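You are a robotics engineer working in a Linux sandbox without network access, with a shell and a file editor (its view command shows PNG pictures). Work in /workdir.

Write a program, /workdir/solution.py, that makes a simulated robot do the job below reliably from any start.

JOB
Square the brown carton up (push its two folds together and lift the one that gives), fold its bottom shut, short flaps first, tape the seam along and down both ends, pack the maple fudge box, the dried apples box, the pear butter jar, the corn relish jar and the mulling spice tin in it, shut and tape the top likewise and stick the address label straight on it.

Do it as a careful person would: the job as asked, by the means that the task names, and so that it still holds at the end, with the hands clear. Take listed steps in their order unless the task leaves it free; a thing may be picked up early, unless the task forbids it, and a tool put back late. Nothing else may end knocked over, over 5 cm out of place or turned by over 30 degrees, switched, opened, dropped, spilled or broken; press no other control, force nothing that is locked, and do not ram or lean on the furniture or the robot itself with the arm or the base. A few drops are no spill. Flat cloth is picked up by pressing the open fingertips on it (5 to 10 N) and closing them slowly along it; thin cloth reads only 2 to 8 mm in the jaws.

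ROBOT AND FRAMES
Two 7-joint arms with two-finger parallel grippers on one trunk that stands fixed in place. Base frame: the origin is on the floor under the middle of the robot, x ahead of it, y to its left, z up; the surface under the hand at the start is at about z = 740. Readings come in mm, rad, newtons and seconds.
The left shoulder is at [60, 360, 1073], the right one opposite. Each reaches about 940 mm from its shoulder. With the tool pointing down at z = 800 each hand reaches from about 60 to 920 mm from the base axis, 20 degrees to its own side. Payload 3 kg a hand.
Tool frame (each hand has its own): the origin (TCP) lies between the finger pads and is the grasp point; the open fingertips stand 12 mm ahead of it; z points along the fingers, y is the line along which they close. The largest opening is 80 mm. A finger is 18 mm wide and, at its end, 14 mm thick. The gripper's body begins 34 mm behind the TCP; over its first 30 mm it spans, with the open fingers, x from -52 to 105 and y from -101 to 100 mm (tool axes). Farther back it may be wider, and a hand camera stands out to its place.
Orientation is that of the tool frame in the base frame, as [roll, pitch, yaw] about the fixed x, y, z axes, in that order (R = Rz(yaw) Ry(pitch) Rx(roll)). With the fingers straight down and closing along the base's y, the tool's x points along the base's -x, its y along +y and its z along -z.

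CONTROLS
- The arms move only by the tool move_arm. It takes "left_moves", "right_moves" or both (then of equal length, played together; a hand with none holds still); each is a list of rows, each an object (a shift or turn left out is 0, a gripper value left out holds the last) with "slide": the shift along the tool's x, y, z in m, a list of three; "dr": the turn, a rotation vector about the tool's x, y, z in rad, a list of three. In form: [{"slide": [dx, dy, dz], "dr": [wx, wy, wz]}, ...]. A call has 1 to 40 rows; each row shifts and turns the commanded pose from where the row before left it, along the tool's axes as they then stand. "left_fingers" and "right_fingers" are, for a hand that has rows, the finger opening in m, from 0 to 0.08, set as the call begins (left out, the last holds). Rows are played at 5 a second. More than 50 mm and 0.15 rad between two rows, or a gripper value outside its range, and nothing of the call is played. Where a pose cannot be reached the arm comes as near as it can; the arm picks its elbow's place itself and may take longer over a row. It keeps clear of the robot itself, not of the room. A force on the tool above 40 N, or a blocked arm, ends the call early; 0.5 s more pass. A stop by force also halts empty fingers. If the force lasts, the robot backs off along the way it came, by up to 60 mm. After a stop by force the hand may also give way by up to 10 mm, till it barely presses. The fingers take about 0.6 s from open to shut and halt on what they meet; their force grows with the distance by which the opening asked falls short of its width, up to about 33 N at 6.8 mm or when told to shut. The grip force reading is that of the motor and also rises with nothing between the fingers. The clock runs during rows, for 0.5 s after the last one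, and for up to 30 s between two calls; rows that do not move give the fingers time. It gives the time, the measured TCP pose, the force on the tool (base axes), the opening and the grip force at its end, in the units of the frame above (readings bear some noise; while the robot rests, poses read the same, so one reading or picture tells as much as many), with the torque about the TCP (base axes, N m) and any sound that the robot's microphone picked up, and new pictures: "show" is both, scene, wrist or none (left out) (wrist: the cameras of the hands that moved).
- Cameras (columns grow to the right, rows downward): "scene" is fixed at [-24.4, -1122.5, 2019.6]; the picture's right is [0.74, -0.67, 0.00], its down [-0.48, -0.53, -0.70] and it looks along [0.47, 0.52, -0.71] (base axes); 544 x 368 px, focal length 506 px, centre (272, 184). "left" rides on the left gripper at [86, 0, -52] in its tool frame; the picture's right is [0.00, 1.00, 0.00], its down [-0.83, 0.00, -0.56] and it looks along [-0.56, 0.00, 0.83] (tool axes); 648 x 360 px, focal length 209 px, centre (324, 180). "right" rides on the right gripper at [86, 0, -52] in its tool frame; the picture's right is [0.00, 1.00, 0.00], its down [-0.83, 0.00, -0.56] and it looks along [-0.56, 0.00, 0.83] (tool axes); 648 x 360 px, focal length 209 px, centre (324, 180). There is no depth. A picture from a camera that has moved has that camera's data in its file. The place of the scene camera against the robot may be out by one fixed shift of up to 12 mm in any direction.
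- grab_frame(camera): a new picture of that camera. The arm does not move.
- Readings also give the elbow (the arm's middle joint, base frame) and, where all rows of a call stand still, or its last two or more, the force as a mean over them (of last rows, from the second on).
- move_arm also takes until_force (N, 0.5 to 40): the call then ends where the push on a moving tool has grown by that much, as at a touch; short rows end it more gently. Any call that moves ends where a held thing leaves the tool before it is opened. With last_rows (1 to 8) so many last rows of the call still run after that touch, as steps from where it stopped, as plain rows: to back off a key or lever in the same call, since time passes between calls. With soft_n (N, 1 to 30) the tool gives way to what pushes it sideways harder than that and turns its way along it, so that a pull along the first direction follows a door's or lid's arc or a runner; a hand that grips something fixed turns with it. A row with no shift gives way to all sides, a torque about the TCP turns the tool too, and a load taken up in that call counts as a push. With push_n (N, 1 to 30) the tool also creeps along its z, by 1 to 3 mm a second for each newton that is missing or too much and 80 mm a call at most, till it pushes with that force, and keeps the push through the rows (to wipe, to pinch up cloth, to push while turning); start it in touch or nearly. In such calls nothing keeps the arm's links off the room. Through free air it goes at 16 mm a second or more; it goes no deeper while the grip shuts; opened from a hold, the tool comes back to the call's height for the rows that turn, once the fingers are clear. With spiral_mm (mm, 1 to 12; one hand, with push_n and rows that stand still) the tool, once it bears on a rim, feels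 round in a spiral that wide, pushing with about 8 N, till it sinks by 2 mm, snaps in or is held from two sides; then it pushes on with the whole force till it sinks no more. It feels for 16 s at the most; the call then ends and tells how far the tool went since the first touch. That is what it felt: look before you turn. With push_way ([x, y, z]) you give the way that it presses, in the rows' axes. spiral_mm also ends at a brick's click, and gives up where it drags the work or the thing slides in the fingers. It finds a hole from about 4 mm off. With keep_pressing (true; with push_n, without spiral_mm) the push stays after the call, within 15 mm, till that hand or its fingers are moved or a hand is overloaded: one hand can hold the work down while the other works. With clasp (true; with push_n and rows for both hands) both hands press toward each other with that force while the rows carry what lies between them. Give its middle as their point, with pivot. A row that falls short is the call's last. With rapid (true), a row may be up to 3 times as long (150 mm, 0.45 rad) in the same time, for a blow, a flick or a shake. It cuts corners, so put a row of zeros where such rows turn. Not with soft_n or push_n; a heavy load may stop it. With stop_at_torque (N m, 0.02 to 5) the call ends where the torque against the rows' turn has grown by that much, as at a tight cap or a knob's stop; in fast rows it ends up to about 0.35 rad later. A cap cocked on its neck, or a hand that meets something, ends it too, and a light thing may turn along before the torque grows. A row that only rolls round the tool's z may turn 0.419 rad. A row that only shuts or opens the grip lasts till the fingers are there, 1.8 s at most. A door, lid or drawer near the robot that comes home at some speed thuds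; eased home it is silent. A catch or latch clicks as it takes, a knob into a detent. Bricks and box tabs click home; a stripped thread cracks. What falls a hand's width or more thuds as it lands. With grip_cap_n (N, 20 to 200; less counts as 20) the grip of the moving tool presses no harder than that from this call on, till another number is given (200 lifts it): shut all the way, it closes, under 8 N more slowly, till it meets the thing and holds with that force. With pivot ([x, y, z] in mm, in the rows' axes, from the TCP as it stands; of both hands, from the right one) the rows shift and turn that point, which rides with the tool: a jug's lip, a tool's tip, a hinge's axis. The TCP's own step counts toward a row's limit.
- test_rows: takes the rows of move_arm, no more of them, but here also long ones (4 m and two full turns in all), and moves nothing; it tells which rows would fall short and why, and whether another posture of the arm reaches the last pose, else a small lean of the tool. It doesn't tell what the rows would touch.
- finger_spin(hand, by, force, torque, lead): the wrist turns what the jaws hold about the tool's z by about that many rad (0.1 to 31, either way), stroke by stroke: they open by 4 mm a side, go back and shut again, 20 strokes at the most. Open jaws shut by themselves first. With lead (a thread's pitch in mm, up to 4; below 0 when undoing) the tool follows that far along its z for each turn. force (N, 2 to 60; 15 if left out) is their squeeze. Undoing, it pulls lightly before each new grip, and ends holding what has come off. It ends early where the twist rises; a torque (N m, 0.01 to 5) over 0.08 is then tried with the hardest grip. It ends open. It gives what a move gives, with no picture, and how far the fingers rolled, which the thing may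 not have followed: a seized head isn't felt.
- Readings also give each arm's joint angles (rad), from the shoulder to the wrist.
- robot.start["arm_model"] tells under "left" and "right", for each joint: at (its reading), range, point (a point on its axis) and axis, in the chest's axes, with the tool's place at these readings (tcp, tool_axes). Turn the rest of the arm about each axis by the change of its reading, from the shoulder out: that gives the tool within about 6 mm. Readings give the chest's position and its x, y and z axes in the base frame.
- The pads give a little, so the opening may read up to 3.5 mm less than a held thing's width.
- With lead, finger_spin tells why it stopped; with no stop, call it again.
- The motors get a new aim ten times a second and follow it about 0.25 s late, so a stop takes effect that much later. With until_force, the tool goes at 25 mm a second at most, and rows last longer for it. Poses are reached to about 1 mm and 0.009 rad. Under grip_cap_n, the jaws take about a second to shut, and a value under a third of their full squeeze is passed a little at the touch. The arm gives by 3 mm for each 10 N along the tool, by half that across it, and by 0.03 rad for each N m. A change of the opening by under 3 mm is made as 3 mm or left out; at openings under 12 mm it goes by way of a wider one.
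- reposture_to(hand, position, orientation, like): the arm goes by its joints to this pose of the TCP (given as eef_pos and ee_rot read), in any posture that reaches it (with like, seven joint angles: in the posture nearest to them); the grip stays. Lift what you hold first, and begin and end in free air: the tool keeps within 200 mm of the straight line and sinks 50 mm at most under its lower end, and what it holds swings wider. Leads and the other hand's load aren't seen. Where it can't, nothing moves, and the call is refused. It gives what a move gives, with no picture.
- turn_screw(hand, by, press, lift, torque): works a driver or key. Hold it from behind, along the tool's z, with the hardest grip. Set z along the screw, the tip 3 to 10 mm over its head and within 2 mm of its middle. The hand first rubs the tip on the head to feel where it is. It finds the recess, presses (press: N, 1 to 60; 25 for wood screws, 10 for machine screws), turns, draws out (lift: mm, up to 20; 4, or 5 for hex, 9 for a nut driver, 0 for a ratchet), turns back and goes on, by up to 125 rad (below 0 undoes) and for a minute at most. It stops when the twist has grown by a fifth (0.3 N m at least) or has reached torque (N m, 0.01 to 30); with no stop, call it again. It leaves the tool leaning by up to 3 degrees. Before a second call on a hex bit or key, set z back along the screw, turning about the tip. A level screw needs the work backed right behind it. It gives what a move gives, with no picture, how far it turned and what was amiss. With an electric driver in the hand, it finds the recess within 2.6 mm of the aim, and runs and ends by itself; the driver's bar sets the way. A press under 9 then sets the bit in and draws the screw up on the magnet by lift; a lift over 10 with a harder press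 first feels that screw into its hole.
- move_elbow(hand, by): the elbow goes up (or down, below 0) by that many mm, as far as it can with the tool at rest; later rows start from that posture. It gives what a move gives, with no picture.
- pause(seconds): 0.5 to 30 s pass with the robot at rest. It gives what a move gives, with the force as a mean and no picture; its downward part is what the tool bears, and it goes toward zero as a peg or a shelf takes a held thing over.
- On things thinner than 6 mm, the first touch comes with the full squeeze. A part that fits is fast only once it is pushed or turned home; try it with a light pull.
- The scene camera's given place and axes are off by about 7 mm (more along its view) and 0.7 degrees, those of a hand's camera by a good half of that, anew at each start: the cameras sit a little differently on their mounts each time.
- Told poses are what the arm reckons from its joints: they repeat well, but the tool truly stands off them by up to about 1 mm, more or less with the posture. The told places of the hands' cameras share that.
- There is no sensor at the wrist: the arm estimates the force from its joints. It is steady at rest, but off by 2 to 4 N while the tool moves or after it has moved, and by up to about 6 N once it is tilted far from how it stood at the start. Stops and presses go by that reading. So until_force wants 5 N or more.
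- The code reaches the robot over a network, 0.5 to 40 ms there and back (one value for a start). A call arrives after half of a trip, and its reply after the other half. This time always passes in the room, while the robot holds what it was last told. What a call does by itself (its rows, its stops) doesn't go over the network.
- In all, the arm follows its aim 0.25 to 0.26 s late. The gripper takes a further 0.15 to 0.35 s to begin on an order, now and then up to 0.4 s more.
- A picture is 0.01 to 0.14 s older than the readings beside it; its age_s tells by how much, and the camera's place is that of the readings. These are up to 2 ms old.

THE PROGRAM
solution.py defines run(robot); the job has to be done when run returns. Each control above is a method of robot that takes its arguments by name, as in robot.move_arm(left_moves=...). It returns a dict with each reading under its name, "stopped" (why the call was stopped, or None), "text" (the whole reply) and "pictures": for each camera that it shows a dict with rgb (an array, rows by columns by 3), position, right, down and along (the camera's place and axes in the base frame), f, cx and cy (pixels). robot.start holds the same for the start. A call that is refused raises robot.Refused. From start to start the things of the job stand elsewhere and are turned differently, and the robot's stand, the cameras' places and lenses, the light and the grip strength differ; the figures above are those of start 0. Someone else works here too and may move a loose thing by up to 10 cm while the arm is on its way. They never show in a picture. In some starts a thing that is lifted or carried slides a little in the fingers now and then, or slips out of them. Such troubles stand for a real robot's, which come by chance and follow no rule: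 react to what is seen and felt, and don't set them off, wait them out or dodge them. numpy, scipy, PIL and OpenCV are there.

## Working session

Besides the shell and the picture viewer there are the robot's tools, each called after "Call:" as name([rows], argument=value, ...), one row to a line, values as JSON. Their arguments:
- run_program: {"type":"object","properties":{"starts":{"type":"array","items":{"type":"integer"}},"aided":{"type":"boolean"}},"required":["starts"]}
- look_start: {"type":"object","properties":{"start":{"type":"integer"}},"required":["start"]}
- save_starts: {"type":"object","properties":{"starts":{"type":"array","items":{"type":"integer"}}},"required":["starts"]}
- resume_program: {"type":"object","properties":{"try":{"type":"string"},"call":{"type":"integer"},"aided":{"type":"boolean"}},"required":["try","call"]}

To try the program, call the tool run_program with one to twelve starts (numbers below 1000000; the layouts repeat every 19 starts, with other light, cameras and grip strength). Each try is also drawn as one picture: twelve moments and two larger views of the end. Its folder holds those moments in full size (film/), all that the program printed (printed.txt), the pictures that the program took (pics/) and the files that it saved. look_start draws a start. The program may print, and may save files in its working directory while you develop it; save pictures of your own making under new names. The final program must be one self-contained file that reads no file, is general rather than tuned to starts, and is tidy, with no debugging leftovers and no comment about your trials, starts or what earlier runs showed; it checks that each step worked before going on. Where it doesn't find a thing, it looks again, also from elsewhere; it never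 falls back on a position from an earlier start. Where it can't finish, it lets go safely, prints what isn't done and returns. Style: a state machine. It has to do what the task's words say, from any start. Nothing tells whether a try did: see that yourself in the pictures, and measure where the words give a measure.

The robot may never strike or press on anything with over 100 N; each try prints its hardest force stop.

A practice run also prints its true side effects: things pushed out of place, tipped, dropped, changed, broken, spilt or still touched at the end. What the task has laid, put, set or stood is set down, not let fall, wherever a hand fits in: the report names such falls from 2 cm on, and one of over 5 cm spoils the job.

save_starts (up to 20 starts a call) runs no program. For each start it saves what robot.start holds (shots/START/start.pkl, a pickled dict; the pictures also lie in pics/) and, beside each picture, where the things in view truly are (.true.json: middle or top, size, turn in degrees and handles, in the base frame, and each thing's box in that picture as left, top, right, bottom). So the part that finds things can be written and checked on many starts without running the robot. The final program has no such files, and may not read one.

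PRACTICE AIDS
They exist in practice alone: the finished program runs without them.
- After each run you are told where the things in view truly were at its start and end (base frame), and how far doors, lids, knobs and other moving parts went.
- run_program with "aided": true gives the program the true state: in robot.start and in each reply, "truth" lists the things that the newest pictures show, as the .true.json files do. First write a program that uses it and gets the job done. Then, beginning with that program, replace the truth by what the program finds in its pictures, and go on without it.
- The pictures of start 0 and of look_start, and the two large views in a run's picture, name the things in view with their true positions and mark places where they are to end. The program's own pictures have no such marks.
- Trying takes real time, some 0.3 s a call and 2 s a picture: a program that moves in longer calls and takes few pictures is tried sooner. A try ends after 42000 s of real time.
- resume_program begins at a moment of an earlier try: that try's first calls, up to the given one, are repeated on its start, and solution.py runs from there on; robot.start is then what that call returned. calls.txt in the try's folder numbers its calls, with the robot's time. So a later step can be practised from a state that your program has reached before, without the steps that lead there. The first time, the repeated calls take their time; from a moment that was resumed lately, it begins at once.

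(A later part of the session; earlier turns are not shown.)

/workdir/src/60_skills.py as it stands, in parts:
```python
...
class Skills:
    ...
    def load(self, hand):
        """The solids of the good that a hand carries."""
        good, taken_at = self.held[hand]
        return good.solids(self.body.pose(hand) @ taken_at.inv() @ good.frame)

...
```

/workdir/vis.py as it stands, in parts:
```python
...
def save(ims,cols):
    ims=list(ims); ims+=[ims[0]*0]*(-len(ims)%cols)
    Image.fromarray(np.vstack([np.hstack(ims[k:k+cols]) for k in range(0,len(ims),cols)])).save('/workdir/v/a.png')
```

```bash
cd /workdir; grep -v "repose\|R\[ 540 -4\|R\[ 539 -4" runs/065_start42/log.txt | cut -c1-200
```

```text
== long_flaps #333 t=0
  #334 t=731 L[649 -31 977] e[0.3 0.7 0.3] F[-1.6  0.2 -0.3] w79.9 R[ 608 -295  964] e[-0.5 -0.1  0.1] F[ 1.7 -1.7 -0.3] w69.9 
 >#336 see_carton [639.2 -73.3] 165.4 sk92 [-77  57 -77  55] true [-1.9 75.7 57. ] yaw-0 tilt90 ft-78 kb90 kt-77 kw92 lt57 lw87 rt55 rw87 sc0.65 2.5s
  #337 t=736 L[650 -33 921] e[-0.2 -0.5 -0.5] F[-0.9 -0.5  1.4] w79.9 R[ 629 -224  841] e[ 0.1 -0.  -0.1] F[ 5.4 -0.2 -1.2] w69.9 
  #338 t=738 L[650 -34 861] e[ 0.7 -0.8  1.6] F[-1.7 -0.1  5.9] w79.5 
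  #339 t=746 R[ 655 -125  865] e[0.4 0.5 4. ] F[ 6.6 -1.3 12.2] w69.9 
  #340 t=748 L[650 -33 986] e[-0.3 -0.5 -0.4] F[-1.1 -0.3  1.6] w79.9 
  #341 t=752 L[657  75 842] e[ 0.  -0.6 -0.5] F[2.3 0.1 4.3] w79.9 
  #342 t=757 L[631 -27 903] e[ 0.5 -0.4  0.7] F[1.5 4.2 3.1] w79.9 
  #343 t=759 L[649  42 986] e[ 0.1 -0.4 -0.1] F[ 0.1 -1.   1.2] w79.9 
  #344 t=762 L[598   0 930] e[ 0.7 -0.7  0.4] F[-1.6  1.   0.5] w79.9 
  #345 t=767 L[579 -68 871] e[-0.3 -2.6  2.8] F[-2.4 -2.1  4.8] w79.5 
  #346 t=768 R[ 636 -196  870] e[ 0.2 -0.3  0.6] F[2.1 1.5 0.1] w69.9 
  #347 t=769 L[579 -68 870] e[-0.2 -2.4  8.8] F[-5.8  3.3 17.4] w79.5 
  #348 t=774 R[ 735 -222  985] e[ 0.3 -0.   0.5] F[ 0.6 -0.9 -0.7] w79.9 
 >#350 see_carton [638.4 -71.2] 165.2 sk92 [90 90 92 90] true [-3.6 77.5 57. ] yaw-0 tilt90 fb90 ft90 kb90 kt90 kw92 lb89 lt90 rb89 rt90 rw87 sc0.62 2.2s
   (87 s)
== tape #350 t=774
  #353 t=786 R[ 715 -629  920] e[0.3 1.  0.2] F[ 0.5 -0.1  0.2] w55.1 
 >#354 see_gun [ 671.8 -644.5] 18.8 true [ 1.3  0.  29. ] yaw+0 tilt0 sc0.79 0.7s
  #355 t=788 R[ 718 -629  835] e[ 0.3  0.2 -0.2] F[-1.9 -0.4  0.2] w55.1 
 >#356 see_gun [ 671.  -644.9] 18.6 true [ 2.2  0.2 29. ] yaw+0 tilt0 sc0.79 0.7s
  #357 t=792 R[ 716 -630  770] e[ 0.  -0.6  0.4] F[-1.8 -0.5 -1.7] w55.1 
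  #358 t=794 R[ 717 -629  769] e[ 0.4  0.3 -0.3] F[-1.9 -0.9 -1.5] w21.8 
 >#359 handle [13.   0.6] true [46.3 -0.   0.2] yaw+0 tilt0
  #360 t=796 R[ 716 -630  799] e[-0.7 -0.1 -0.3] F[-0.4  2.  -6.6] w21.8 
 >#361 handle [13.5  1. ] true [45.2  0.   0.1] yaw+0 tilt0
  #362 t=801 R[ 649 -520 1060] e[-0.6 -0.4  0.3] F[-0.9 -0.4 -4.5] w21.8 
  #363 t=805 R[ 649 -520 1060] e[-0.9 -0.5  0.4] F[ 2.5  0.1 -3.9] w21.8 
 >#364 handle [11.   0.8] true [46.1 -0.3 -0.3] yaw-0 tilt75
  #365 t=813 R[ 870 -132  967] e[-1.8  0.6  0.9] F[ 3.4 -0.3 -3.9] w21.8 
 >#366 handle [19.  -2.5] true [45.1  0.5 -0.1] yaw+0 tilt90
  #367 t=815 R[ 851 -131  972] e[ 0.2 -0.2  0. ] F[ 5.4 -1.2 -1.2] w21.8 heard: rip
  #368 t=816 R[ 849 -131  973] e[ 0.8 -1.1  0.9] F[ 8.4 -0.2 -2. ] w21.8 
  #369 t=823 R[ 798 -116 1059] e[ 0.5 -0.   0.9] F[ 2.5 -1.1 -3.4] w21.8 heard: rip, rip
 >#370 handle [18.  -2.6] true [44.8  0.1  0.3] yaw-0 tilt90
  #371 t=824 R[ 798 -116 1052] e[0.5 0.2 0.5] F[ 3.7 -1.6 -5.6] w21.8 
  #372 t=825 R[ 797 -116 1048] e[-0.3  0.4  0.5] F[ 3.5 -0.8 -4.6] w21.8 
  #373 t=826 R[ 798 -117 1047] e[ 0.5 -0.6  2.2] F[ 3.7 -2.  -0.6] w21.8 
  #374 t=830 R[ 706  -92 1046] e[-0.2  0.6  2.1] F[ 4.5 -0.1  5.2] w21.8 heard: rip, rip, rip, rip
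  #375 t=832 L[561 -60 896] e[ 0.3  0.2 -0.5] F[-2.2  1.3  0.2] w79.9 
  #376 t=834 L[576  80 896] e[-0.6 -0.7 -0.1] F[-1.5  2.3  0.8] w20.0 
  #377 t=837 L[626   0 881] e[ 0.  -1.3  0.4] F[ 0.5 -0.8  2.3] w20.0 
  #378 t=839 L[627   0 869] e[ 0.5 -0.5  4.6] F[-0.3  0.4 13.2] w20.0 
 >#379 handle [11.  0.] true [45.9  0.4 -0.3] yaw-0 tilt90
  #380 t=847 R[ 558  -50 1058] e[ 1.5  0.3 10.2] F[ 5.9 -4.1 24.3] w22.2 heard: rip, rip, rip, rip
  #381 t=857 R[ 414  -11 1014] e[-0.3  1.2 -0.1] F[ 3.2 -0.1 -2.2] w22.2 heard: rip
  #382 t=860 R[385  -4 975] e[-0.3  0.5  0.2] F[ 4.7 -2.2 -1.3] w22.2 
  #383 t=861 R[393  -6 974] e[-1.1  0.9 -0.1] F[ 1.4 -1.5 -3.3] w22.2 
  #384 t=864 R[393  -6 934] e[-1.4  1.3  0.7] F[ 0.9 -2.1 -4.4] w22.2 
  #385 t=867 R[421 -14 958] e[-1.2  0.6  0.7] F[ 0.4  0.1 -3.8] w22.2 heard: snap, rip, snap
  #386 t=869 R[390  -6 958] e[-0.3  0.3  1. ] F[ 3.9 -1.1 -2.5] w22.2 
  #387 t=870 R[ 381   -3 1035] e[-0.6  0.6  1.2] F[ 2.1  0.4 -4. ] w22.2 
  #388 t=872 L[626   0 905] e[ 0.  -0.9  0.6] F[-0.7  0.8  3.1] w20.0 
  #389 t=877 L[ 519  328 1060] e[-0.9 -1.5  0.3] F[-1.  -2.4  0. ] w79.9 
  #391 t=886 R[ 815 -118 1144] e[-0.1  0.8  1. ] F[ 3.5 -0.2 -4. ] w22.2 
  #392 t=894 R[ 649 -519 1063] e[-1.4  1.   2.8] F[-0.2  1.3 -4.4] w21.8 
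  #393 t=896 R[ 649 -520 1062] e[-1.4 -0.1  2.3] F[-0.3  1.5 -5.9] w21.8 
 >#394 handle [11.5  1.2] true [45.6 -0.2 -0.6] yaw+0 tilt1
  #395 t=899 R[ 716 -630  843] e[-2.2 -0.8  3.3] F[-1.9 -1.4 -6.3] w21.8 
 >#396 handle [8.  2.6] true [46.5  0.4 -0.7] yaw-0 tilt1
  #397 t=900 R[ 718 -629  785] e[-0.6 -0.3 -0.1] F[-1.3 -2.  -4.3] w21.8 
  #398 t=902 R[ 718 -629  770] e[-0.4 -0.4  1.2] F[ 0.2 -0.4 -3. ] w21.8 
  #399 t=904 R[ 718 -629  769] e[-0.3 -0.2 -0.2] F[-0.4 -0.7 -0.9] w55.1 
  #400 t=905 R[ 719 -628  860] e[ 0.5  0.7 -0.3] F[-1.5 -1.1 -1.9] w55.1 
  #403 t=913 L[544  78 986] e[ 0.7 -0.3  1. ] F[ 0.4  2.3 -0.4] w79.9 R[ 734 -221  986] e[ 1.1 -0.5  1. ] F[-0.6 -0.7 -2.1] w79.9 
 >#405 see_carton [638.  -70.5] 165.0 sk92 [90 90 90 90] true [-4.4 78.  57. ] yaw-0 tilt90 ft90 kt90 kw92 lb89 lt90 lw87 rb89 rt90 rw87 sc0.47 2.2s
   (319 s)
== label #405 t=913
  #406 t=918 L[ 520  330 1060] e[-0.2  0.2  0.3] F[-1.4  1.7  0.7] w79.9 
  #408 t=924 R[638 -71 937] e[ 0.1 -0.3  0.2] F[ 0.8 -1.3 -0.4] w79.9 
 >#410 see_carton [638.4 -72.6] 166.5 sk92 [90 90 90 90] true [-1.5 76.2 57. ] yaw-1 tilt90 ft90 kb90 kt90 kw92 lt90 lw87 rb89 rt90 rw87 sc0.41 2.1s
  #411 t=927 R[638 -72 875] e[-0.4  0.1  0.4] F[-0.8 -0.3 -0.2] w79.9 
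  #412 t=929 R[638 -72 867] e[-0.1  0.4  6.4] F[-3.2 -3.3 11.6] w79.9 
  #413 t=931 R[ 651 -142  867] e[0.4 3.3 6.4] F[-2.8  4.5  6.5] w79.5 
  #414 t=933 R[ 650 -145  927] e[-0.9  0.1  0. ] F[-0.9 -1.7 -0.9] w79.9 
  #415 t=938 L[521 -25 984] e[-0.1  0.1 -0.3] F[-1.1  1.6  1.9] w79.9 R[ 780 -265  986] e[-1.2  0.   1.4] F[ 0.3  0.5 -1.3] w79.9 
 >#417 see_carton [ 650.6 -140. ] 178.7 sk92 [90 90 90 90] true [-4.2 77.9 57. ] yaw-1 tilt90 ft90 kt90 kw92 lt90 lw87 rb89 rt90 rw87 sc0.46 2.3s
   (32 s)
== label #417 t=938
  #418 t=945 R[ 541 -481 1059] e[ 0.6 -0.7 -1.3] F[-0.8 -0.3 -0.4] w79.9 
  #420 t=949 L[773  19 915] e[ 1.  -1.4  1.6] F[-0.6  2.   0.8] w20.4 
  #421 t=950 L[800  23 868] e[-0.8  0.  -0.2] F[-0.3 -0.1  1. ] w20.4 
  #422 t=953 L[831  25 821] e[-0.4 -0.2 -1.7] F[-1.   0.   1.9] w20.4 
  #423 t=954 L[830  25 830] e[-1.7  0.2  7.2] F[-10.4   4.1  13.4] w3.3 
  #424 t=963 L[860  27 951] e[-1.1  0.2 -1.5] F[-0.1  1.1 -0.4] w0.4 
  #425 t=967 L[ 626 -111  980] e[-1.6  0.5 -2.2] F[-0.1  1.3  0.8] w0.4 
  #426 t=973 L[ 602 -110  881] e[1.4 0.7 0.5] F[0.3 0.9 3.2] w0.4 
  #427 t=974 L[ 601 -111  880] e[ 0.6  0.3 -0. ] F[-0.9  1.7  1. ] w8.5 
  #428 t=976 L[ 576 -110  882] e[ 0.8  0.2 -0.3] F[-1.   2.1  0.6] w8.5 
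  #429 t=978 L[ 545 -109  922] e[ 0.3  0.7 -0.1] F[-0.7  0.1  2.1] w8.5 
   (60 s)
== wipe #429 t=978
  #430 t=981 L[ 654 -112  895] e[0.6 0.4 0.7] F[-2.8  1.6 -0.5] w0.0 
  #431 t=982 L[ 653 -112  894] e[ 0.3  0.3 -0.3] F[-2.6  1.4 -0.2] w0.0 
  #432 t=987 L[ 712 -114  870] e[-1.2 -0.7  3.6] F[-4.3  2.1  9.4] w0.0 
  #433 t=988 L[ 653 -111  882] e[ 0.3  0.8 -1.6] F[-1.1  1.1  0.1] w0.0 
  #434 t=992 L[ 595 -111  869] e[ 2.1 -0.3  2.8] F[ 4.7 -0.3  6.1] w0.0 
  #435 t=994 L[ 654 -111  883] e[ 1.2  0.8 -0.6] F[-1.4  1.2  0.4] w0.0 
  #436 t=995 L[ 654 -111  883] e[ 1.1  0.8 -0.6] F[-1.8  0.9  0.1] w25.9 
  #437 t=999 L[ 712 -114  870] e[-1.  -0.4  3.4] F[-6.2  1.7  6.9] w25.9 
  #438 t=1000 L[ 654 -110  882] e[ 0.7  1.8 -1.5] F[-0.5  0.4  0.1] w25.9 
  #439 t=1004 L[ 596 -111  870] e[ 2.6 -0.3  3.5] F[2.8 0.5 6.9] w25.9 
  #440 t=1006 L[ 654 -111  883] e[ 1.2  0.8 -0.8] F[-1.9  2.5  0.5] w25.9 
  #441 t=1007 L[ 654 -111  883] e[ 1.1  0.9 -0.9] F[-1.8  2.6  0.3] w48.1 
  #442 t=1011 L[ 713 -115  870] e[-0.  -1.3  3.5] F[-6.5  2.4  8.6] w48.1 
  #443 t=1013 L[ 654 -112  883] e[ 0.8  0.5 -1. ] F[1.2 1.4 0.3] w48.1 
  #444 t=1017 L[ 595 -110  870] e[2.3 0.2 3.6] F[0.6 0.7 7.4] w48.1 
  #445 t=1018 L[ 654 -112  882] e[ 0.9  0.5 -1.1] F[-1.7  0.9  1.6] w48.1 
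  #446 t=1019 L[ 654 -112  949] e[ 1.3  0.6 -1. ] F[-1.6  0.9  1.2] w48.1 
  #447 t=1024 L[525 -17 984] e[ 1.6  0.3 -0.5] F[ 2.2 -1.6  0.5] w79.9 R[ 778 -264  984] e[ 0.6 -1.1 -0.8] F[ 1.  -0.5 -1.6] w79.9 
 >#449 see_carton [ 644.7 -128. ] -173.9 sk92 [90 90 90 90] true [-3.3 75.8 57. ] yaw-0 tilt90 ft90 kt90 kw92 lt89 lw87 rb89 rt89 rw87 sc0.47 2.1s
   (83 s)
== finish #449 t=1024
   (7 s)
```

View /workdir/runs/065_start42/film.png

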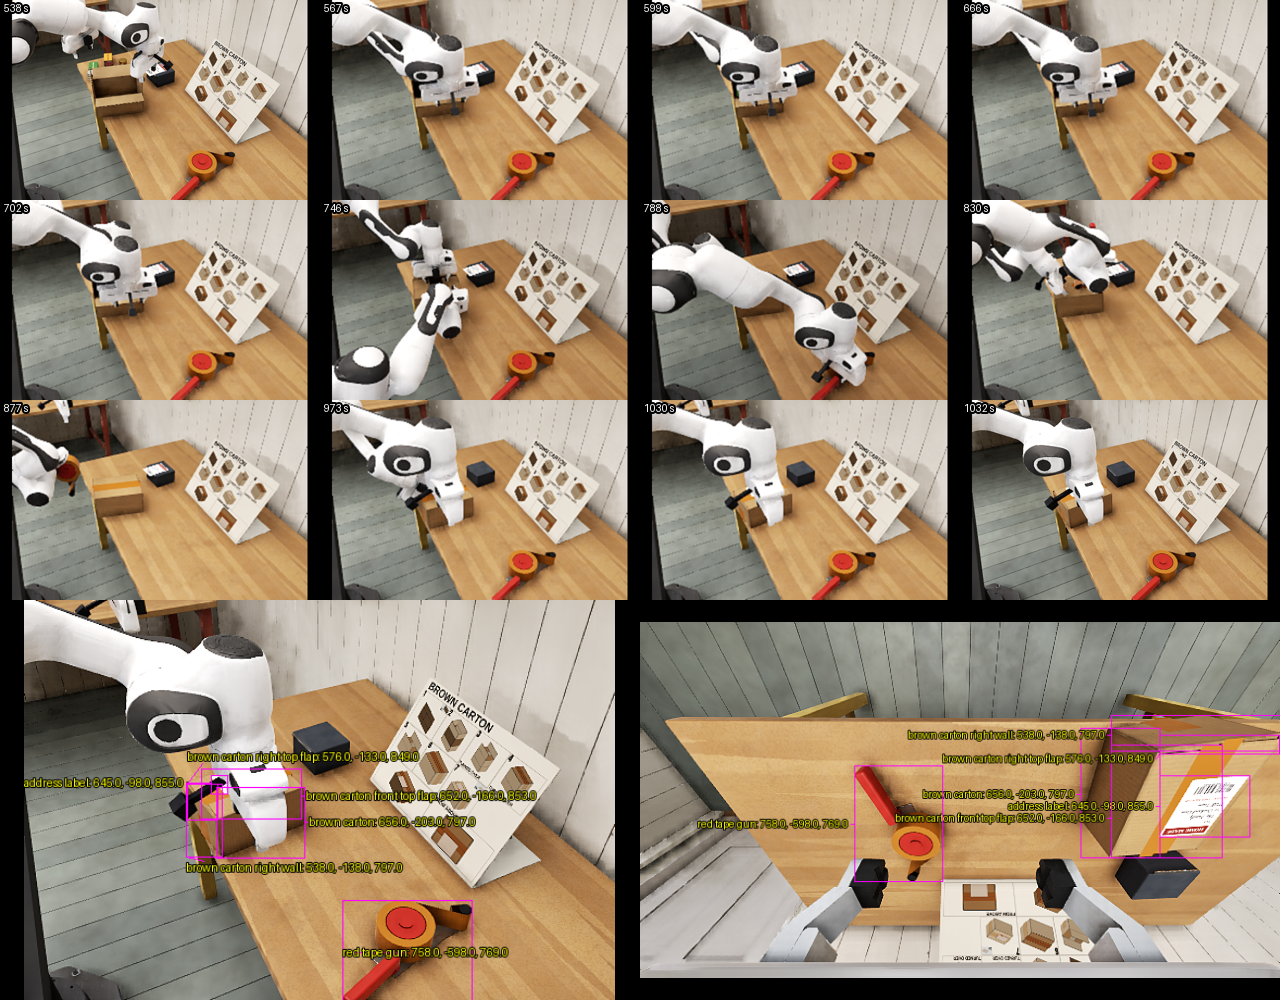

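```bash
cd /workdir; rm -f v/a.png; ls runs/065_start42/pics | grep png | tr '\n' ' '; python3 - <<'EOF'
from PIL import Image
import glob
fs=sorted(glob.glob('runs/065_start42/pics/*.png'),key=lambda f:int(f.split('/')[-1].split('_')[0]))
a=Image.open(fs[-1]).convert('RGB'); b=Image.open(fs[-2]).convert('RGB')
W=Image.new('RGB',(1296,720+560))
W.paste(b.resize((1296,720),Image.LANCZOS).crop((200,150,1096,720)).resize((648,412)),(0,0))
W.paste(a.resize((1296,720),Image.LANCZOS).crop((200,150,1096,720)).resize((648,412)),(648,0))
f=sorted(glob.glob('runs/065_start42/film/*.png')); print(f)
c=Image.open(f[-1]).convert('RGB'); print(c.size)
W=W.crop((0,0,1296,412+800))
W.paste(c.crop((int(c.width*.58),int(c.height*.15),int(c.width*.95),int(c.height*.75))).resize((740,800),Image.LANCZOS),(0,412))
W.save('v/a.png')
EOF
```

```text
383_right.png 385_left.png 386_right.png 400_left.png 401_right.png 405_right.png 408_right.png 411_right.png 413_right.png 416_right.png 418_right.png 422_right.png 432_right.png 448_right.png 450_right.png 458_left.png 459_right.png 464_left.png 465_right.png 471_left.png 472_right.png 504_left.png 505_right.png ['runs/065_start42/film/00_538s.png', 'runs/065_start42/film/01_567s.png', 'runs/065_start42/film/02_599s.png', 'runs/065_start42/film/03_666s.png', 'runs/065_start42/film/04_702s.png', 'runs/065_start42/film/05_746s.png', 'runs/065_start42/film/06_788s.png', 'runs/065_start42/film/07_830s.png', 'runs/065_start42/film/08_877s.png', 'runs/065_start42/film/09_973s.png', 'runs/065_start42/film/10_1030s.png', 'runs/065_start42/film/11_1032s.png']
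(640, 400)
```

View /workdir/v/a.png

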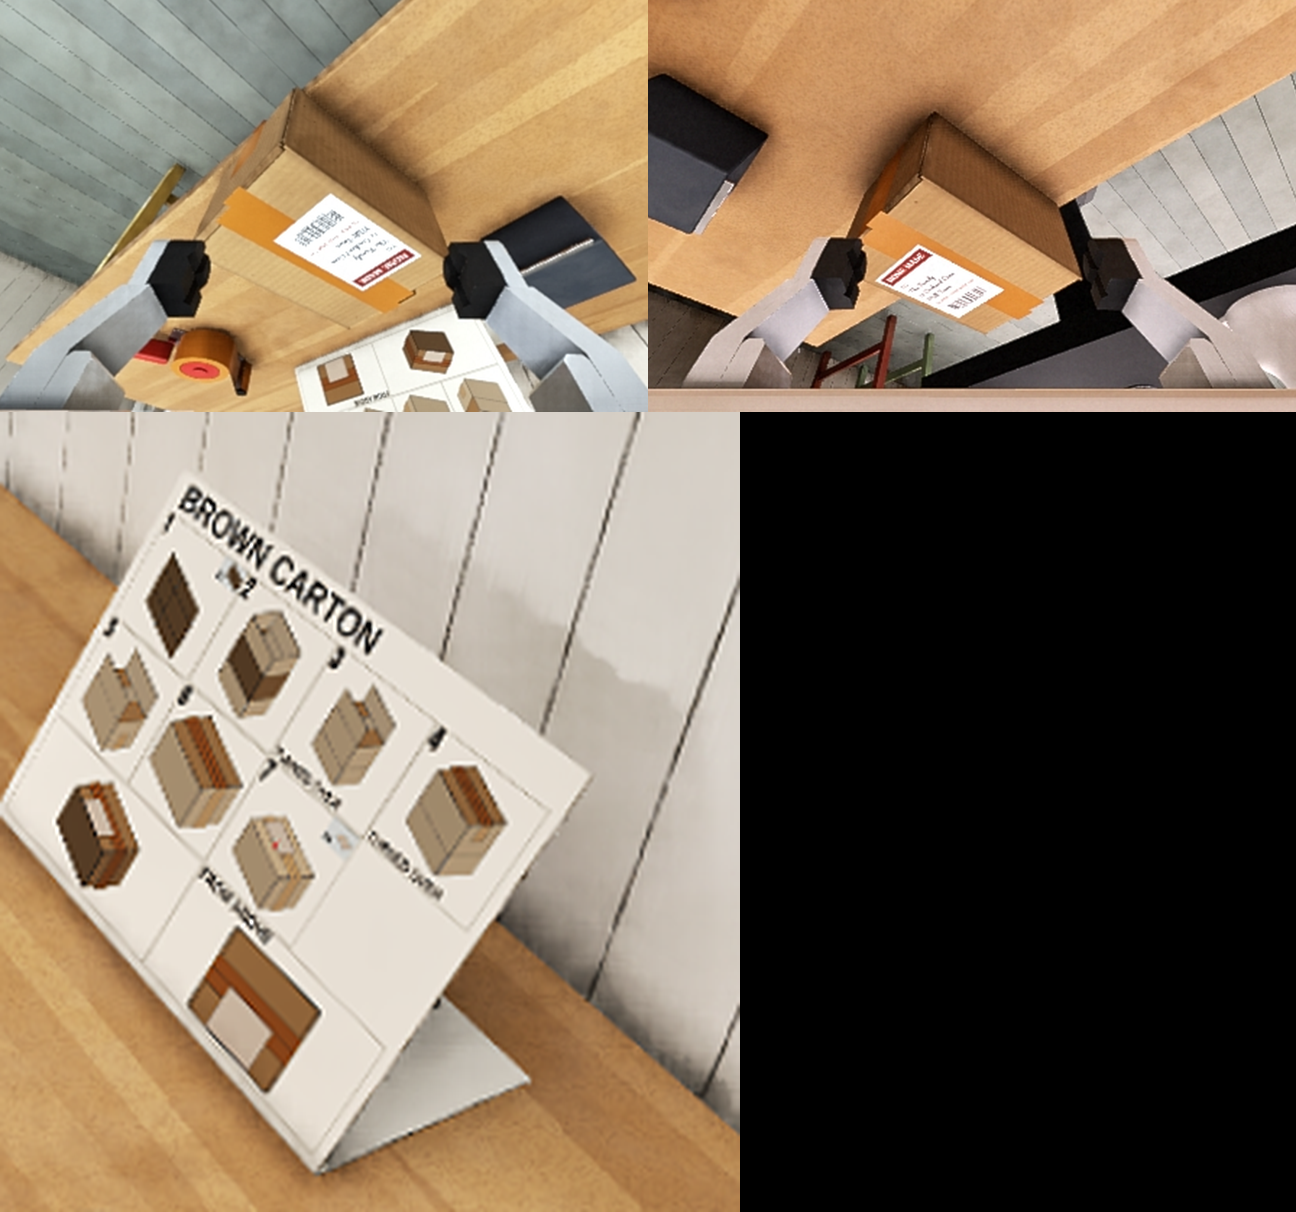

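```bash
cd /workdir; for s in 38 39; do echo "--- $s"; grep -n "==\|left the tool\|w4[0-9]\|w5[0-9]" runs/062_start$s/log.txt | tail -12 | cut -c1-260; done; echo; grep -l "left the tool" runs/*/log.txt runs/*/printed.txt 2>/dev/null; for r in 060 061; do echo "--- $r"; grep -A40 "== tape" runs/${r}_start9/log.txt | cut -c1-200 | head -48; done
```

```text
--- 38
30:  #30 t=70 L[778 252 781] e[-0.5  0.1  2.1] F[0.2 3.7 4.7] w48.5 
35:== clear #33 t=73
39:  #37 t=82 L[614  46 778] e[0.1 0.  0.5] F[0.3 2.1 1.4] w46.8 
40:  #38 t=83 L[614  46 802] e[-0.2  0.3  0.2] F[ 0.   2.  -1.1] w46.8 
41:  #39 t=86 L[608 254 802] e[-0.5  0.6 -0.4] F[-0.3  1.5  0. ] w46.8 
42:  #40 t=87 L[609 252 794] e[-0.4 -0.7  0.8] F[0.  1.2 0.7] w46.8 
43:  #41 t=89 L[610 253 777] e[0.5 0.2 2.3] F[1.1 2.2 2.8] w46.8 stopped in row 6 (left hand): the force on the tool changed by as much as was asked; the commanded pose now lies on the row's line, as far along as the tool got
48:== clear #44 t=92
52:  #48 t=102 L[731 -41 767] e[0.  0.1 0.6] F[-0.9  1.4  2.9] w46.1 
53:  #49 t=103 L[730 -40 791] e[-0.5  0.5 -0.4] F[ 0.4  1.9 -0.1] w46.1 
54:  #50 t=106 L[634 116 828] e[ 37.3 -59.   -0.3] F[-0.8 -0.2  0.2] w33.6 stopped in row 13 (left hand): the held thing left the tool; the commanded pose is now the measured one
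56:== give_up #50 t=106
--- 39
25:  #23 t=51 L[681 253 774] e[ 1.  -0.2  2. ] F[-0.7  1.2  4.5] w49.0 
30:== clear #26 t=55
34:  #30 t=65 L[ 710 -102  769] e[-0.6  0.  -0.7] F[-1.5  0.6 -0.6] w45.8 
35:  #31 t=66 L[ 711 -101  794] e[-0.4  0.2 -1.1] F[-1.3 -0.9 -1.2] w45.8 
36:  #32 t=70 L[766 240 831] e[ 0.1 -0.2 -0.9] F[-1.8  0.3 -1.4] w45.8 
37:  #33 t=71 L[767 240 786] e[0.6 0.1 0. ] F[-2.2 -0.3 -1.1] w45.8 
38:  #34 t=73 L[767 240 769] e[ 0.9 -0.1  1.3] F[-1.3  0.4  3. ] w45.8 
43:== clear #37 t=76
47:  #41 t=88 L[ 791 -104  777] e[ 0.3  0.3 -0.2] F[-2.   1.8  0.3] w46.9 
48:  #42 t=89 L[ 791 -104  801] e[ 0.   0.  -0.6] F[-1.3 -0.2 -1.9] w46.9 
49:  #43 t=90 L[776 -76 839] e[ 180.9 -343.8   -0.1] F[-2.9 -0.2  0.2] w25.6 stopped in row 4 (left hand): the held thing left the tool; the commanded pose is now the measured one
51:== give_up #43 t=90

runs/060_start9/log.txt
runs/061_start9/log.txt
runs/062_start38/log.txt
runs/062_start39/log.txt
runs/060_start9/printed.txt
runs/061_start9/printed.txt
runs/062_start38/printed.txt
runs/062_start39/printed.txt
--- 060
== tape #158 t=279
  #159 t=286 R[ 540 -480 1061] e[-0.4 -0.2  1.4] F[-0.4 -1.4  0.6] w80.1 
  #160 t=287 repose R[ 539 -480 1061] e[-0.2  0.5 -0.7] F[-0.9 -1.4  0.4] w80.1 
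  #161 t=289 R[ 728 -606  919] e[ 0.3  0.8 -1.2] F[-0.7 -0.8  0.9] w55.1 
 >#162 see_gun [ 683.  -626.5] 20.4 true [ 1.5  1.1 29. ] yaw+1 tilt0 sc0.75 0.7s
  #163 t=292 R[ 728 -610  836] e[ 0.6 -0.1  1.3] F[-0.5 -2.8  0.4] w55.1 
 >#164 see_gun [ 681.7 -627.4] 20.4 true [ 3.   1.4 29. ] yaw+1 tilt0 sc0.76 0.7s
  #165 t=296 R[ 726 -612  769] e[-0.5 -1.3 -0.4] F[-1.6 -0.5  1.6] w55.1 
  #166 t=298 R[ 726 -612  769] e[-0.5 -1.  -0.9] F[-2.4 -1.8  1. ] w21.9 
 >#167 handle [ 3.1 -8.2 -3.4] true [44.  -0.1 -0.3] yaw-0 tilt0
  #168 t=300 R[ 726 -612  799] e[-0.5 -1.2 -0.1] F[-1.5 -0.6 -5. ] w21.9 
 >#169 handle [ 1.7 -7.8 -1.7] true [44.3 -0.8 -0.4] yaw-0 tilt0
  #170 t=304 R[ 651 -521 1060] e[ 0.9 -1.4 -0.2] F[ 0.1 -0.4 -3.4] w21.9 
  #171 t=309 R[ 650 -521 1061] e[ 0.4 -0.7  0.7] F[-2.2 -0.2 -5.5] w21.9 
 >#172 handle [-23.4  -6.9  -1.3] true [44.4 -0.  -0.3] yaw+0 tilt75
  #173 t=313 R[ 651 -522 1060] e[ 0.9 -2.   0.5] F[-1.1 -1.5 -5.1] w21.9 
 >#174 handle [-2.4 -8.4 -4.4] true [43.9 -0.2 -0.4] yaw+0 tilt0
  #175 t=317 R[ 732 -610  840] e[-0.3 -1.  -0.2] F[-0.2 -1.2 -3.9] w21.9 
 >#176 handle [ 2.2 -9.  -3.1] true [44.2  0.1 -0.1] yaw-0 tilt1
  #177 t=318 R[ 728 -610  786] e[0.7 0.2 1.3] F[-1.3 -1.7  1.7] w21.9 
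  #178 t=320 R[ 728 -610  787] e[ 0.5  0.3 17.5] F[-2.1 -1.2 -0.8] w21.8 stopped in row 4 (right hand): the force on the tool changed by as much as was asked; the commanded pose now lies on the row's 
  #179 t=321 R[ 728 -610  786] e[-0.1  0.  -0.6] F[-1.3 -1.5  1.6] w54.7 
  #180 t=323 R[ 727 -610  859] e[-0.6  0.5 -1.1] F[-0.5 -1.8 -0.1] w54.7 
  #181 t=324 R[ 727 -610  920] e[ 0.1  0.3 -0.3] F[-1.3 -0.8 -0.5] w54.7 
 >#182 see_gun [ 683.8 -627.8] 20.2 true [ 1.4  0.3 29. ] yaw+1 tilt0 sc0.75 0.7s
  #183 t=327 R[ 729 -611  834] e[ 0.1 -0.2 -0.7] F[-1.4 -1.4  0.2] w54.7 
 >#184 see_gun [ 682.6 -628.2] 20.1 true [ 2.7  0.3 29. ] yaw+1 tilt0 sc0.76 0.7s
  #185 t=331 R[ 727 -612  770] e[-0.5 -0.2  0.7] F[-0.7 -1.2  2. ] w54.7 
  #186 t=333 R[ 727 -612  770] e[-0.9 -0.2  0.6] F[-1.  -1.5  3.4] w21.9 
 >#187 handle [ 0.5 -9.8 -2.5] true [44.3  0.4  1.3] yaw-0 tilt0
  #188 t=334 R[ 727 -612  799] e[-0.9  0.1 -0.3] F[-0.7 -1.5 -4.2] w21.9 
 >#189 handle [-0.8 -9.7 -1.3] true [44.4 -0.4  1.4] yaw+0 tilt0
  #190 t=339 R[ 650 -519 1060] e[0.1 0.8 0.5] F[-1.2 -0.8 -4.9] w21.9 
  #191 t=344 R[ 651 -520 1061] e[0.6 0.5 1.1] F[-1.1  0.4 -4. ] w21.9 
 >#192 handle [-25.2  -6.8  -0.9] true [44.6 -0.   0.6] yaw-0 tilt75
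  #193 t=349 R[ 650 -520 1061] e[-0.2  0.5  0.8] F[-0.7 -1.2 -5. ] w21.9 
 >#194 handle [  3.6 -11.5  -4.5] true [43.8 -0.3  0.8] yaw-0 tilt0
  #195 t=352 R[ 725 -612  842] e[0.3 1.1 0.3] F[-0.9  0.4 -3.4] w21.9 
 >#196 handle [  2.9 -11.4  -1.9] true [44.2 -1.   1.1] yaw-0 tilt2
  #197 t=354 R[ 724 -613  786] e[-1.1 -0.7  0.2] F[ 0.3 -1.9 -4.9] w21.9 
  #198 t=355 R[ 724 -613  770] e[-1.  -0.4  0.4] F[-1.  -1.8 -2.1] w21.9 
--- 061
== tape #158 t=0
  #159 t=283 R[ 539 -480 1062] e[-0.8 -0.3  1.7] F[-0.2 -0.3  0.5] w80.1 
  #160 t=284 repose R[ 540 -480 1061] e[ 0.4  0.2 -1.1] F[-1.4 -0.6  0.8] w80.1 
  #161 t=287 R[ 728 -607  920] e[ 0.1 -0.6  0. ] F[-0.3 -2.4  0.4] w55.1 
 >#162 see_gun [ 682.6 -626.1] 20.3 true [ 1.8  0.6 29. ] yaw+1 tilt0 sc0.75 0.7s
  #163 t=290 R[ 728 -609  835] e[ 0.9  0.2 -0.2] F[-1.  -0.3  1.4] w55.1 
 >#164 see_gun [ 681.7 -627.4] 20.4 true [ 3.   1.4 29. ] yaw+1 tilt0 sc0.76 0.7s
  #165 t=294 R[ 727 -611  770] e[ 0.3 -0.2  0.3] F[ 0.  -0.6  1.5] w55.1 
  #166 t=295 R[ 726 -610  770] e[-0.2  0.2  0.5] F[ 0.3 -0.9  2.8] w21.9 
 >#167 handle [19.5 -2.8] true [45.3  0.3  0.8] yaw+1 tilt0
  #168 t=297 R[ 726 -611  800] e[-0.3 -0.5  0.5] F[-1.1 -2.2 -5.6] w21.9 
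 >#169 handle [23.5 -3.9] true [45.3 -0.1  0.8] yaw-0 tilt0
  #170 t=302 R[ 649 -521 1060] e[-1.  -0.6  0.4] F[ 0.5 -1.1 -4.6] w21.9 
  #171 t=307 R[ 649 -520 1060] e[-1.3  0.1  0.4] F[-1.5 -0.2 -3.9] w21.9 
 >#172 handle [20.  -2.9] true [44.7 -0.3  1. ] yaw+0 tilt75
  #173 t=315 R[ 875 -149 1042] e[ 0.1 -0.9  1.8] F[-2.6  1.2 -3.1] w21.9 
 >#174 handle [39.5 -1. ] true [45.6 -0.   0.7] yaw-1 tilt91
  #175 t=317 R[ 860 -141 1059] e[-0.3  0.4  0.4] F[-1.1  0.2 -5.2] w21.9 
  #176 t=318 R[ 858 -141 1059] e[0.2 0.1 0.9] F[-0.4  0.5 -4.2] w21.9 
  #177 t=318 R[ 856 -140 1060] e[ 0.9 -0.4  1.3] F[ 1.1 -1.3 -4.2] w21.9 
  #178 t=319 R[ 853 -139 1060] e[ 0.7 -0.5  1.5] F[ 3.6 -2.4 -4.2] w22.1 heard: rip
  #179 t=326 R[ 800 -121 1146] e[1.  0.3 0.9] F[-1.7  0.5 -4.6] w21.9 
 >#180 handle [37.  -0.1] true [44.8 -0.1  0.3] yaw-1 tilt90
  #181 t=328 R[ 799 -121 1140] e[0.4 0.1 1.7] F[-2.2 -0.1 -2.8] w21.9 
  #182 t=332 R[ 710  -91 1139] e[0.6 1.  2.3] F[-1.  -0.5 -3.7] w21.9 heard: snap
  #183 t=334 L[556 -56 970] e[0.3 0.7 0.5] F[ 1.7 -0.8  0.9] w80.1 
  #184 t=335 L[581  83 970] e[-0.1 -0.5  0. ] F[0.9 0.3 1.6] w19.9 
  #185 t=339 L[638   0 954] e[ 0.1 -0.1  0.3] F[ 0.4  1.6 -0.9] w19.9 
  #186 t=340 L[638   0 943] e[ 0.4 -0.1  6.1] F[ 0.7  0.2 15.1] w19.9 
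 >#187 handle [16.  -3.4] true [45.  -0.3  0.8] yaw-1 tilt90
  #188 t=349 R[ 559  -43 1133] e[0.8 2.  8.4] F[ 0.9 -0.9 11.5] w21.9 heard: rip, rip, rip
  #189 t=358 R[ 422    2 1092] e[0.6 1.8 3.4] F[-1.1 -0.4 -3.4] w21.9 heard: rip
  #190 t=361 R[ 392   12 1050] e[1.  1.8 2.7] F[-0.5  0.5 -3. ] w21.9 
  #191 t=362 R[ 399   10 1048] e[-0.1  2.2  2.5] F[-4.5  2.2 -3.9] w21.9 
  #192 t=365 R[ 400    9 1009] e[-0.1  1.9  3.4] F[-5.4  2.6 -3. ] w22.1 heard: rip
  #193 t=368 R[ 428    0 1031] e[0.8 1.5 2.3] F[-4.1  0.6 -4. ] w22.1 
  #194 t=369 R[ 440   -4 1041] e[0.6 1.7 3. ] F[-6.6  2.9 -3.8] w22.1 heard: snap
  #195 t=371 R[ 416    3 1041] e[0.7 1.  3.3] F[-1.1  0.  -4.1] w22.1 
  #196 t=372 R[ 395   11 1109] e[1.5 1.5 2.7] F[-2.1  0.5 -5.1] w22.1 
  #197 t=374 L[637  -1 977] e[-0.6 -0.7  0.1] F[ 1.2  1.  -2. ] w19.9 
  #198 t=378 L[ 519  329 1060] e[-0.8 -0.7  0.5] F[0.1 0.  0.9] w80.1 
```

```bash
cd /workdir; for r in 060 061; do echo "--- $r"; grep -A200 "== tape" runs/${r}_start9/log.txt | grep "handle\|left the tool\|w5[45]" | cut -c1-170 | tail -14; grep -B3 "left the tool" runs/${r}_start9/log.txt | cut -c1-200; done; for s in 40 44 46 50; do echo "--- $s"; grep -A200 "== tape" runs/062_start$s/log.txt | grep "handle\|left the tool" | cut -c1-170 | head -14;  done
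```

```text
--- 060
  #205 t=367 R[ 727 -615  770] e[ 0.6 -0.2  0. ] F[-0.1 -1.   0.8] w55.1 
 >#207 handle [ 2.  -9.1 -4.1] true [44.4  0.1  0.2] yaw+0 tilt0
 >#209 handle [ 1.1 -8.9 -4.4] true [44.8 -0.2  0.1] yaw+0 tilt0
 >#212 handle [-25.4  -6.2  -1.6] true [45.1  0.3 -0.2] yaw+0 tilt75
 >#214 handle [ 1.2 -9.8 -3. ] true [44.9 -0.2  0.1] yaw+0 tilt0
 >#216 handle [-1.9 -9.5 -2.7] true [45.6 -0.3 -0. ] yaw+0 tilt1
  #219 t=392 R[ 730 -613  769] e[-0.   0.8 -0.3] F[-1.7 -0.9  0.8] w55.1 
  #220 t=394 R[ 729 -613  860] e[-0.6  0.3 -0.4] F[-0.3 -0.4  0.8] w55.1 
  #221 t=396 R[ 726 -615  920] e[0.2 0.3 0.4] F[-0.5  0.4  0.6] w55.1 
  #223 t=398 R[ 731 -614  834] e[-0.6  0.  -1.2] F[ 0.  -0.9 -0.6] w55.1 
  #225 t=402 R[ 730 -615  770] e[-0.2 -0.   0. ] F[-0.9  0.4  2.4] w55.1 
 >#227 handle [-2.  -8.6 -2.2] true [44.9 -0.2  1. ] yaw-0 tilt0
 >#229 handle [-0.9 -8.9 -1.9] true [45.8 -0.1  0.8] yaw-0 tilt0
  #230 t=410 R[ 688 -564  962] e[ 38.4 -44.3 -98. ] F[-0.4 -0.2  0.7] w0.0 heard: thud | stopped in row 14 (right hand): the held thing left the tool; the commanded pose 
 >#227 handle [-2.  -8.6 -2.2] true [44.9 -0.2  1. ] yaw-0 tilt0
  #228 t=406 R[ 730 -615  800] e[-0.2 -0.   0. ] F[-1.7 -2.2 -5.5] w21.9 
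 >#229 handle [-0.9 -8.9 -1.9] true [45.8 -0.1  0.8] yaw-0 tilt0
  #230 t=410 R[ 688 -564  962] e[ 38.4 -44.3 -98. ] F[-0.4 -0.2  0.7] w0.0 heard: thud | stopped in row 14 (right hand): the held thing left the tool; the commanded pose is now the measured one
--- 061
  #161 t=287 R[ 728 -607  920] e[ 0.1 -0.6  0. ] F[-0.3 -2.4  0.4] w55.1 
  #163 t=290 R[ 728 -609  835] e[ 0.9  0.2 -0.2] F[-1.  -0.3  1.4] w55.1 
  #165 t=294 R[ 727 -611  770] e[ 0.3 -0.2  0.3] F[ 0.  -0.6  1.5] w55.1 
 >#167 handle [19.5 -2.8] true [45.3  0.3  0.8] yaw+1 tilt0
 >#169 handle [23.5 -3.9] true [45.3 -0.1  0.8] yaw-0 tilt0
 >#172 handle [20.  -2.9] true [44.7 -0.3  1. ] yaw+0 tilt75
 >#174 handle [39.5 -1. ] true [45.6 -0.   0.7] yaw-1 tilt91
 >#180 handle [37.  -0.1] true [44.8 -0.1  0.3] yaw-1 tilt90
 >#187 handle [16.  -3.4] true [45.  -0.3  0.8] yaw-1 tilt90
  #201 t=392 R[ 692 -423 1100] e[41.9 96.6 40.3] F[-1.9  1.1  0.3] w0.0 heard: thud | stopped in row 19 (right hand): the held thing left the tool; the commanded pose is 
  #198 t=378 L[ 519  329 1060] e[-0.8 -0.7  0.5] F[0.1 0.  0.9] w80.1 
  #199 t=383 repose L[ 520  330 1060] e[ 0.9  0.7 -0.4] F[ 1.1 -1.   0.6] w80.1 
  #200 t=388 R[ 820 -130 1216] e[1.6 0.5 1.3] F[-0.8 -0.4 -3.4] w22.1 
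  #201 t=392 R[ 692 -423 1100] e[41.9 96.6 40.3] F[-1.9  1.1  0.3] w0.0 heard: thud | stopped in row 19 (right hand): the held thing left the tool; the commanded pose is now the measured one
--- 40
 >#143 handle [ 1.  -0.2] true [45.4 -0.1  0.8] yaw+0 tilt0
 >#145 handle [-15.    7.9] true [45.4 -0.6 -6.2] yaw+0 tilt9
 >#156 handle [-13.5   1.7] true [44.6  0.2  0.5] yaw-0 tilt0
 >#158 handle [-15.    7.9] true [44.6  0.1 -4.9] yaw-0 tilt8
 >#169 handle [-5.5  1.5] true [45.7 -0.5  0.5] yaw+0 tilt0
 >#171 handle [-15.    7.9] true [44.9 -0.  -5.9] yaw+0 tilt9
 >#182 handle [-10.5   0.9] true [44.8 -0.4  0.5] yaw-0 tilt0
 >#184 handle [  7.5 -15.7] true [43.8 -0.4 -5.6] yaw-1 tilt9
 >#195 handle [-5.5  2. ] true [44.7  0.4  0. ] yaw-0 tilt0
 >#197 handle [ 30.5 -15.4] true [45.  -0.4 -6.1] yaw-0 tilt9
 >#208 handle [-13.5   0.3] true [45.2 -0.2  0.8] yaw+0 tilt0
 >#210 handle [-15.    7.9] true [44.6 -0.1 -6.7] yaw-1 tilt9
--- 44
 >#158 handle [8.5 2. ] true [45.7  0.4  0.4] yaw-0 tilt0
 >#160 handle [1.  3.4] true [45.9 -0.2 -1.2] yaw-0 tilt3
 >#163 handle [5. 2.] true [45.6 -0.3 -1.2] yaw+2 tilt75
 >#165 handle [2.  2.2] true [45.5 -0.  -1.7] yaw-7 tilt92
 >#168 handle [-3.5  3.9] true [45.9 -0.5 -1.1] yaw-17 tilt92
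 >#175 handle [ 5.  -0.2] true [49.7 -0.7  0. ] yaw-8 tilt91
--- 46
 >#173 handle [11.   1.7] true [45.6  0.1  0.4] yaw+0 tilt0
 >#175 handle [13.5  0.4] true [45.  -0.2  0.7] yaw+0 tilt0
 >#178 handle [ 22.5 -12.7] true [ 41.9   0.6 -14.1] yaw+20 tilt76
 >#180 handle [ 22.  -11.4] true [ 41.7   0.3 -14.1] yaw-0 tilt21
 >#182 handle [ 21.  -11.1] true [ 41.6   0.3 -14.4] yaw+0 tilt21
 >#193 handle [7.5 1.9] true [46.4  0.4  0.8] yaw+0 tilt0
 >#195 handle [5.5 2.6] true [47.   0.4  0.6] yaw+0 tilt0
 >#198 handle [4.5 1.4] true [47.1 -0.3  0.2] yaw+1 tilt75
 >#200 handle [11.5 -1.1] true [46.3 -0.1  0.4] yaw-1 tilt91
 >#204 handle [11.  -0.8] true [46.7  0.3  0.8] yaw-3 tilt91
 >#213 handle [5.  0.9] true [46.6 -0.2  0.2] yaw-3 tilt90
 >#230 handle [ 20.5 -12.2] true [ 43.5  -0.4 -13.3] yaw-0 tilt20
 >#232 handle [ 20.5 -12. ] true [ 43.2   0.2 -13.5] yaw+0 tilt20
--- 50
 >#177 handle [10.5 -0.1] true [45.9 -0.2  0.4] yaw-1 tilt0
 >#179 handle [-11.5   0.2] true [46.4 -0.6  0.4] yaw-1 tilt0
 >#190 handle [-8.   1.4] true [45.1  0.4 -0.6] yaw+1 tilt0
 >#192 handle [-6.   0.3] true [45.2  0.2 -0.4] yaw+0 tilt0
 >#195 handle [24.5 -4. ] true [45.4  0.5 -0.1] yaw+0 tilt75
 >#197 handle [-11.   1.] true [45.6  0.1 -0.7] yaw+0 tilt0
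 >#199 handle [-14.    1.2] true [45.6  0.2 -0.7] yaw+1 tilt0
 >#210 handle [10.  0.] true [46.7 -0.4  0.2] yaw+0 tilt0
 >#212 handle [10.  -0.3] true [46.3 -0.3  0.4] yaw+0 tilt0
 >#215 handle [23.  -5.4] true [46.  -0.2  0.4] yaw+1 tilt75
 >#217 handle [11.  -0.6] true [46.   0.4  0.2] yaw-0 tilt0
 >#219 handle [ 9.5 -0.1] true [46.6  0.5  0.2] yaw+0 tilt1
 >#230 handle [-15.    0.6] true [45.6 -0.2 -0.4] yaw-0 tilt0
 >#232 handle [2.5 0.7] true [45.2 -0.1 -0.1] yaw-0 tilt1
```

```bash
cd /workdir; python3 - <<'EOF'
import json,glob
for s in range(19):
    T={}
    for f in glob.glob(f'shots/{s}/**/*.true.json',recursive=True):
        d=json.load(open(f))
        for t in (d if isinstance(d,list) else d.get('things',d.get('truth'))): T[t['name']]=t
    g=T.get('red tape gun'); l=T.get('leaflet'); fd=T.get('label feeder')
    print(s,'gun',g and (g['centre'],g['yaw'],g.get('handles')),'leaf',l and (l['centre'],l['yaw'],l['size']),'feeder',fd and (fd['centre'][:2],fd['yaw']))
print(g); print([k for k in T])
EOF
```

```text
0 gun None leaf None feeder None
1 gun None leaf None feeder None
2 gun None leaf None feeder ([864.0, -47.0], -98.0)
3 gun None leaf None feeder ([855.0, 25.0], -91.0)
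4 gun None leaf None feeder None
5 gun None leaf None feeder None
6 gun None leaf None feeder None
7 gun None leaf None feeder ([861.0, 30.0], -90.0)
8 gun None leaf None feeder None
9 gun None leaf None feeder ([905.0, 89.0], -112.0)
10 gun None leaf None feeder ([887.0, 34.0], -76.0)
11 gun None leaf None feeder None
12 gun None leaf None feeder ([883.0, 110.0], -60.0)
13 gun None leaf None feeder None
14 gun None leaf None feeder ([868.0, -8.0], -89.0)
15 gun None leaf None feeder None
16 gun None leaf None feeder None
17 gun None leaf None feeder None
18 gun None leaf None feeder ([870.0, -3.0], -105.0)
None
['brown carton', 'maple fudge box', 'brown carton inside', 'dried apples box', 'pear butter jar', 'corn relish jar', 'mulling spice tin', 'address label', 'brown carton left bottom flap', 'brown carton front bottom flap', 'brown carton left wall', 'brown carton back bottom flap', 'brown carton left top flap', 'brown carton back wall', 'label feeder', 'brown carton front top flap']
```

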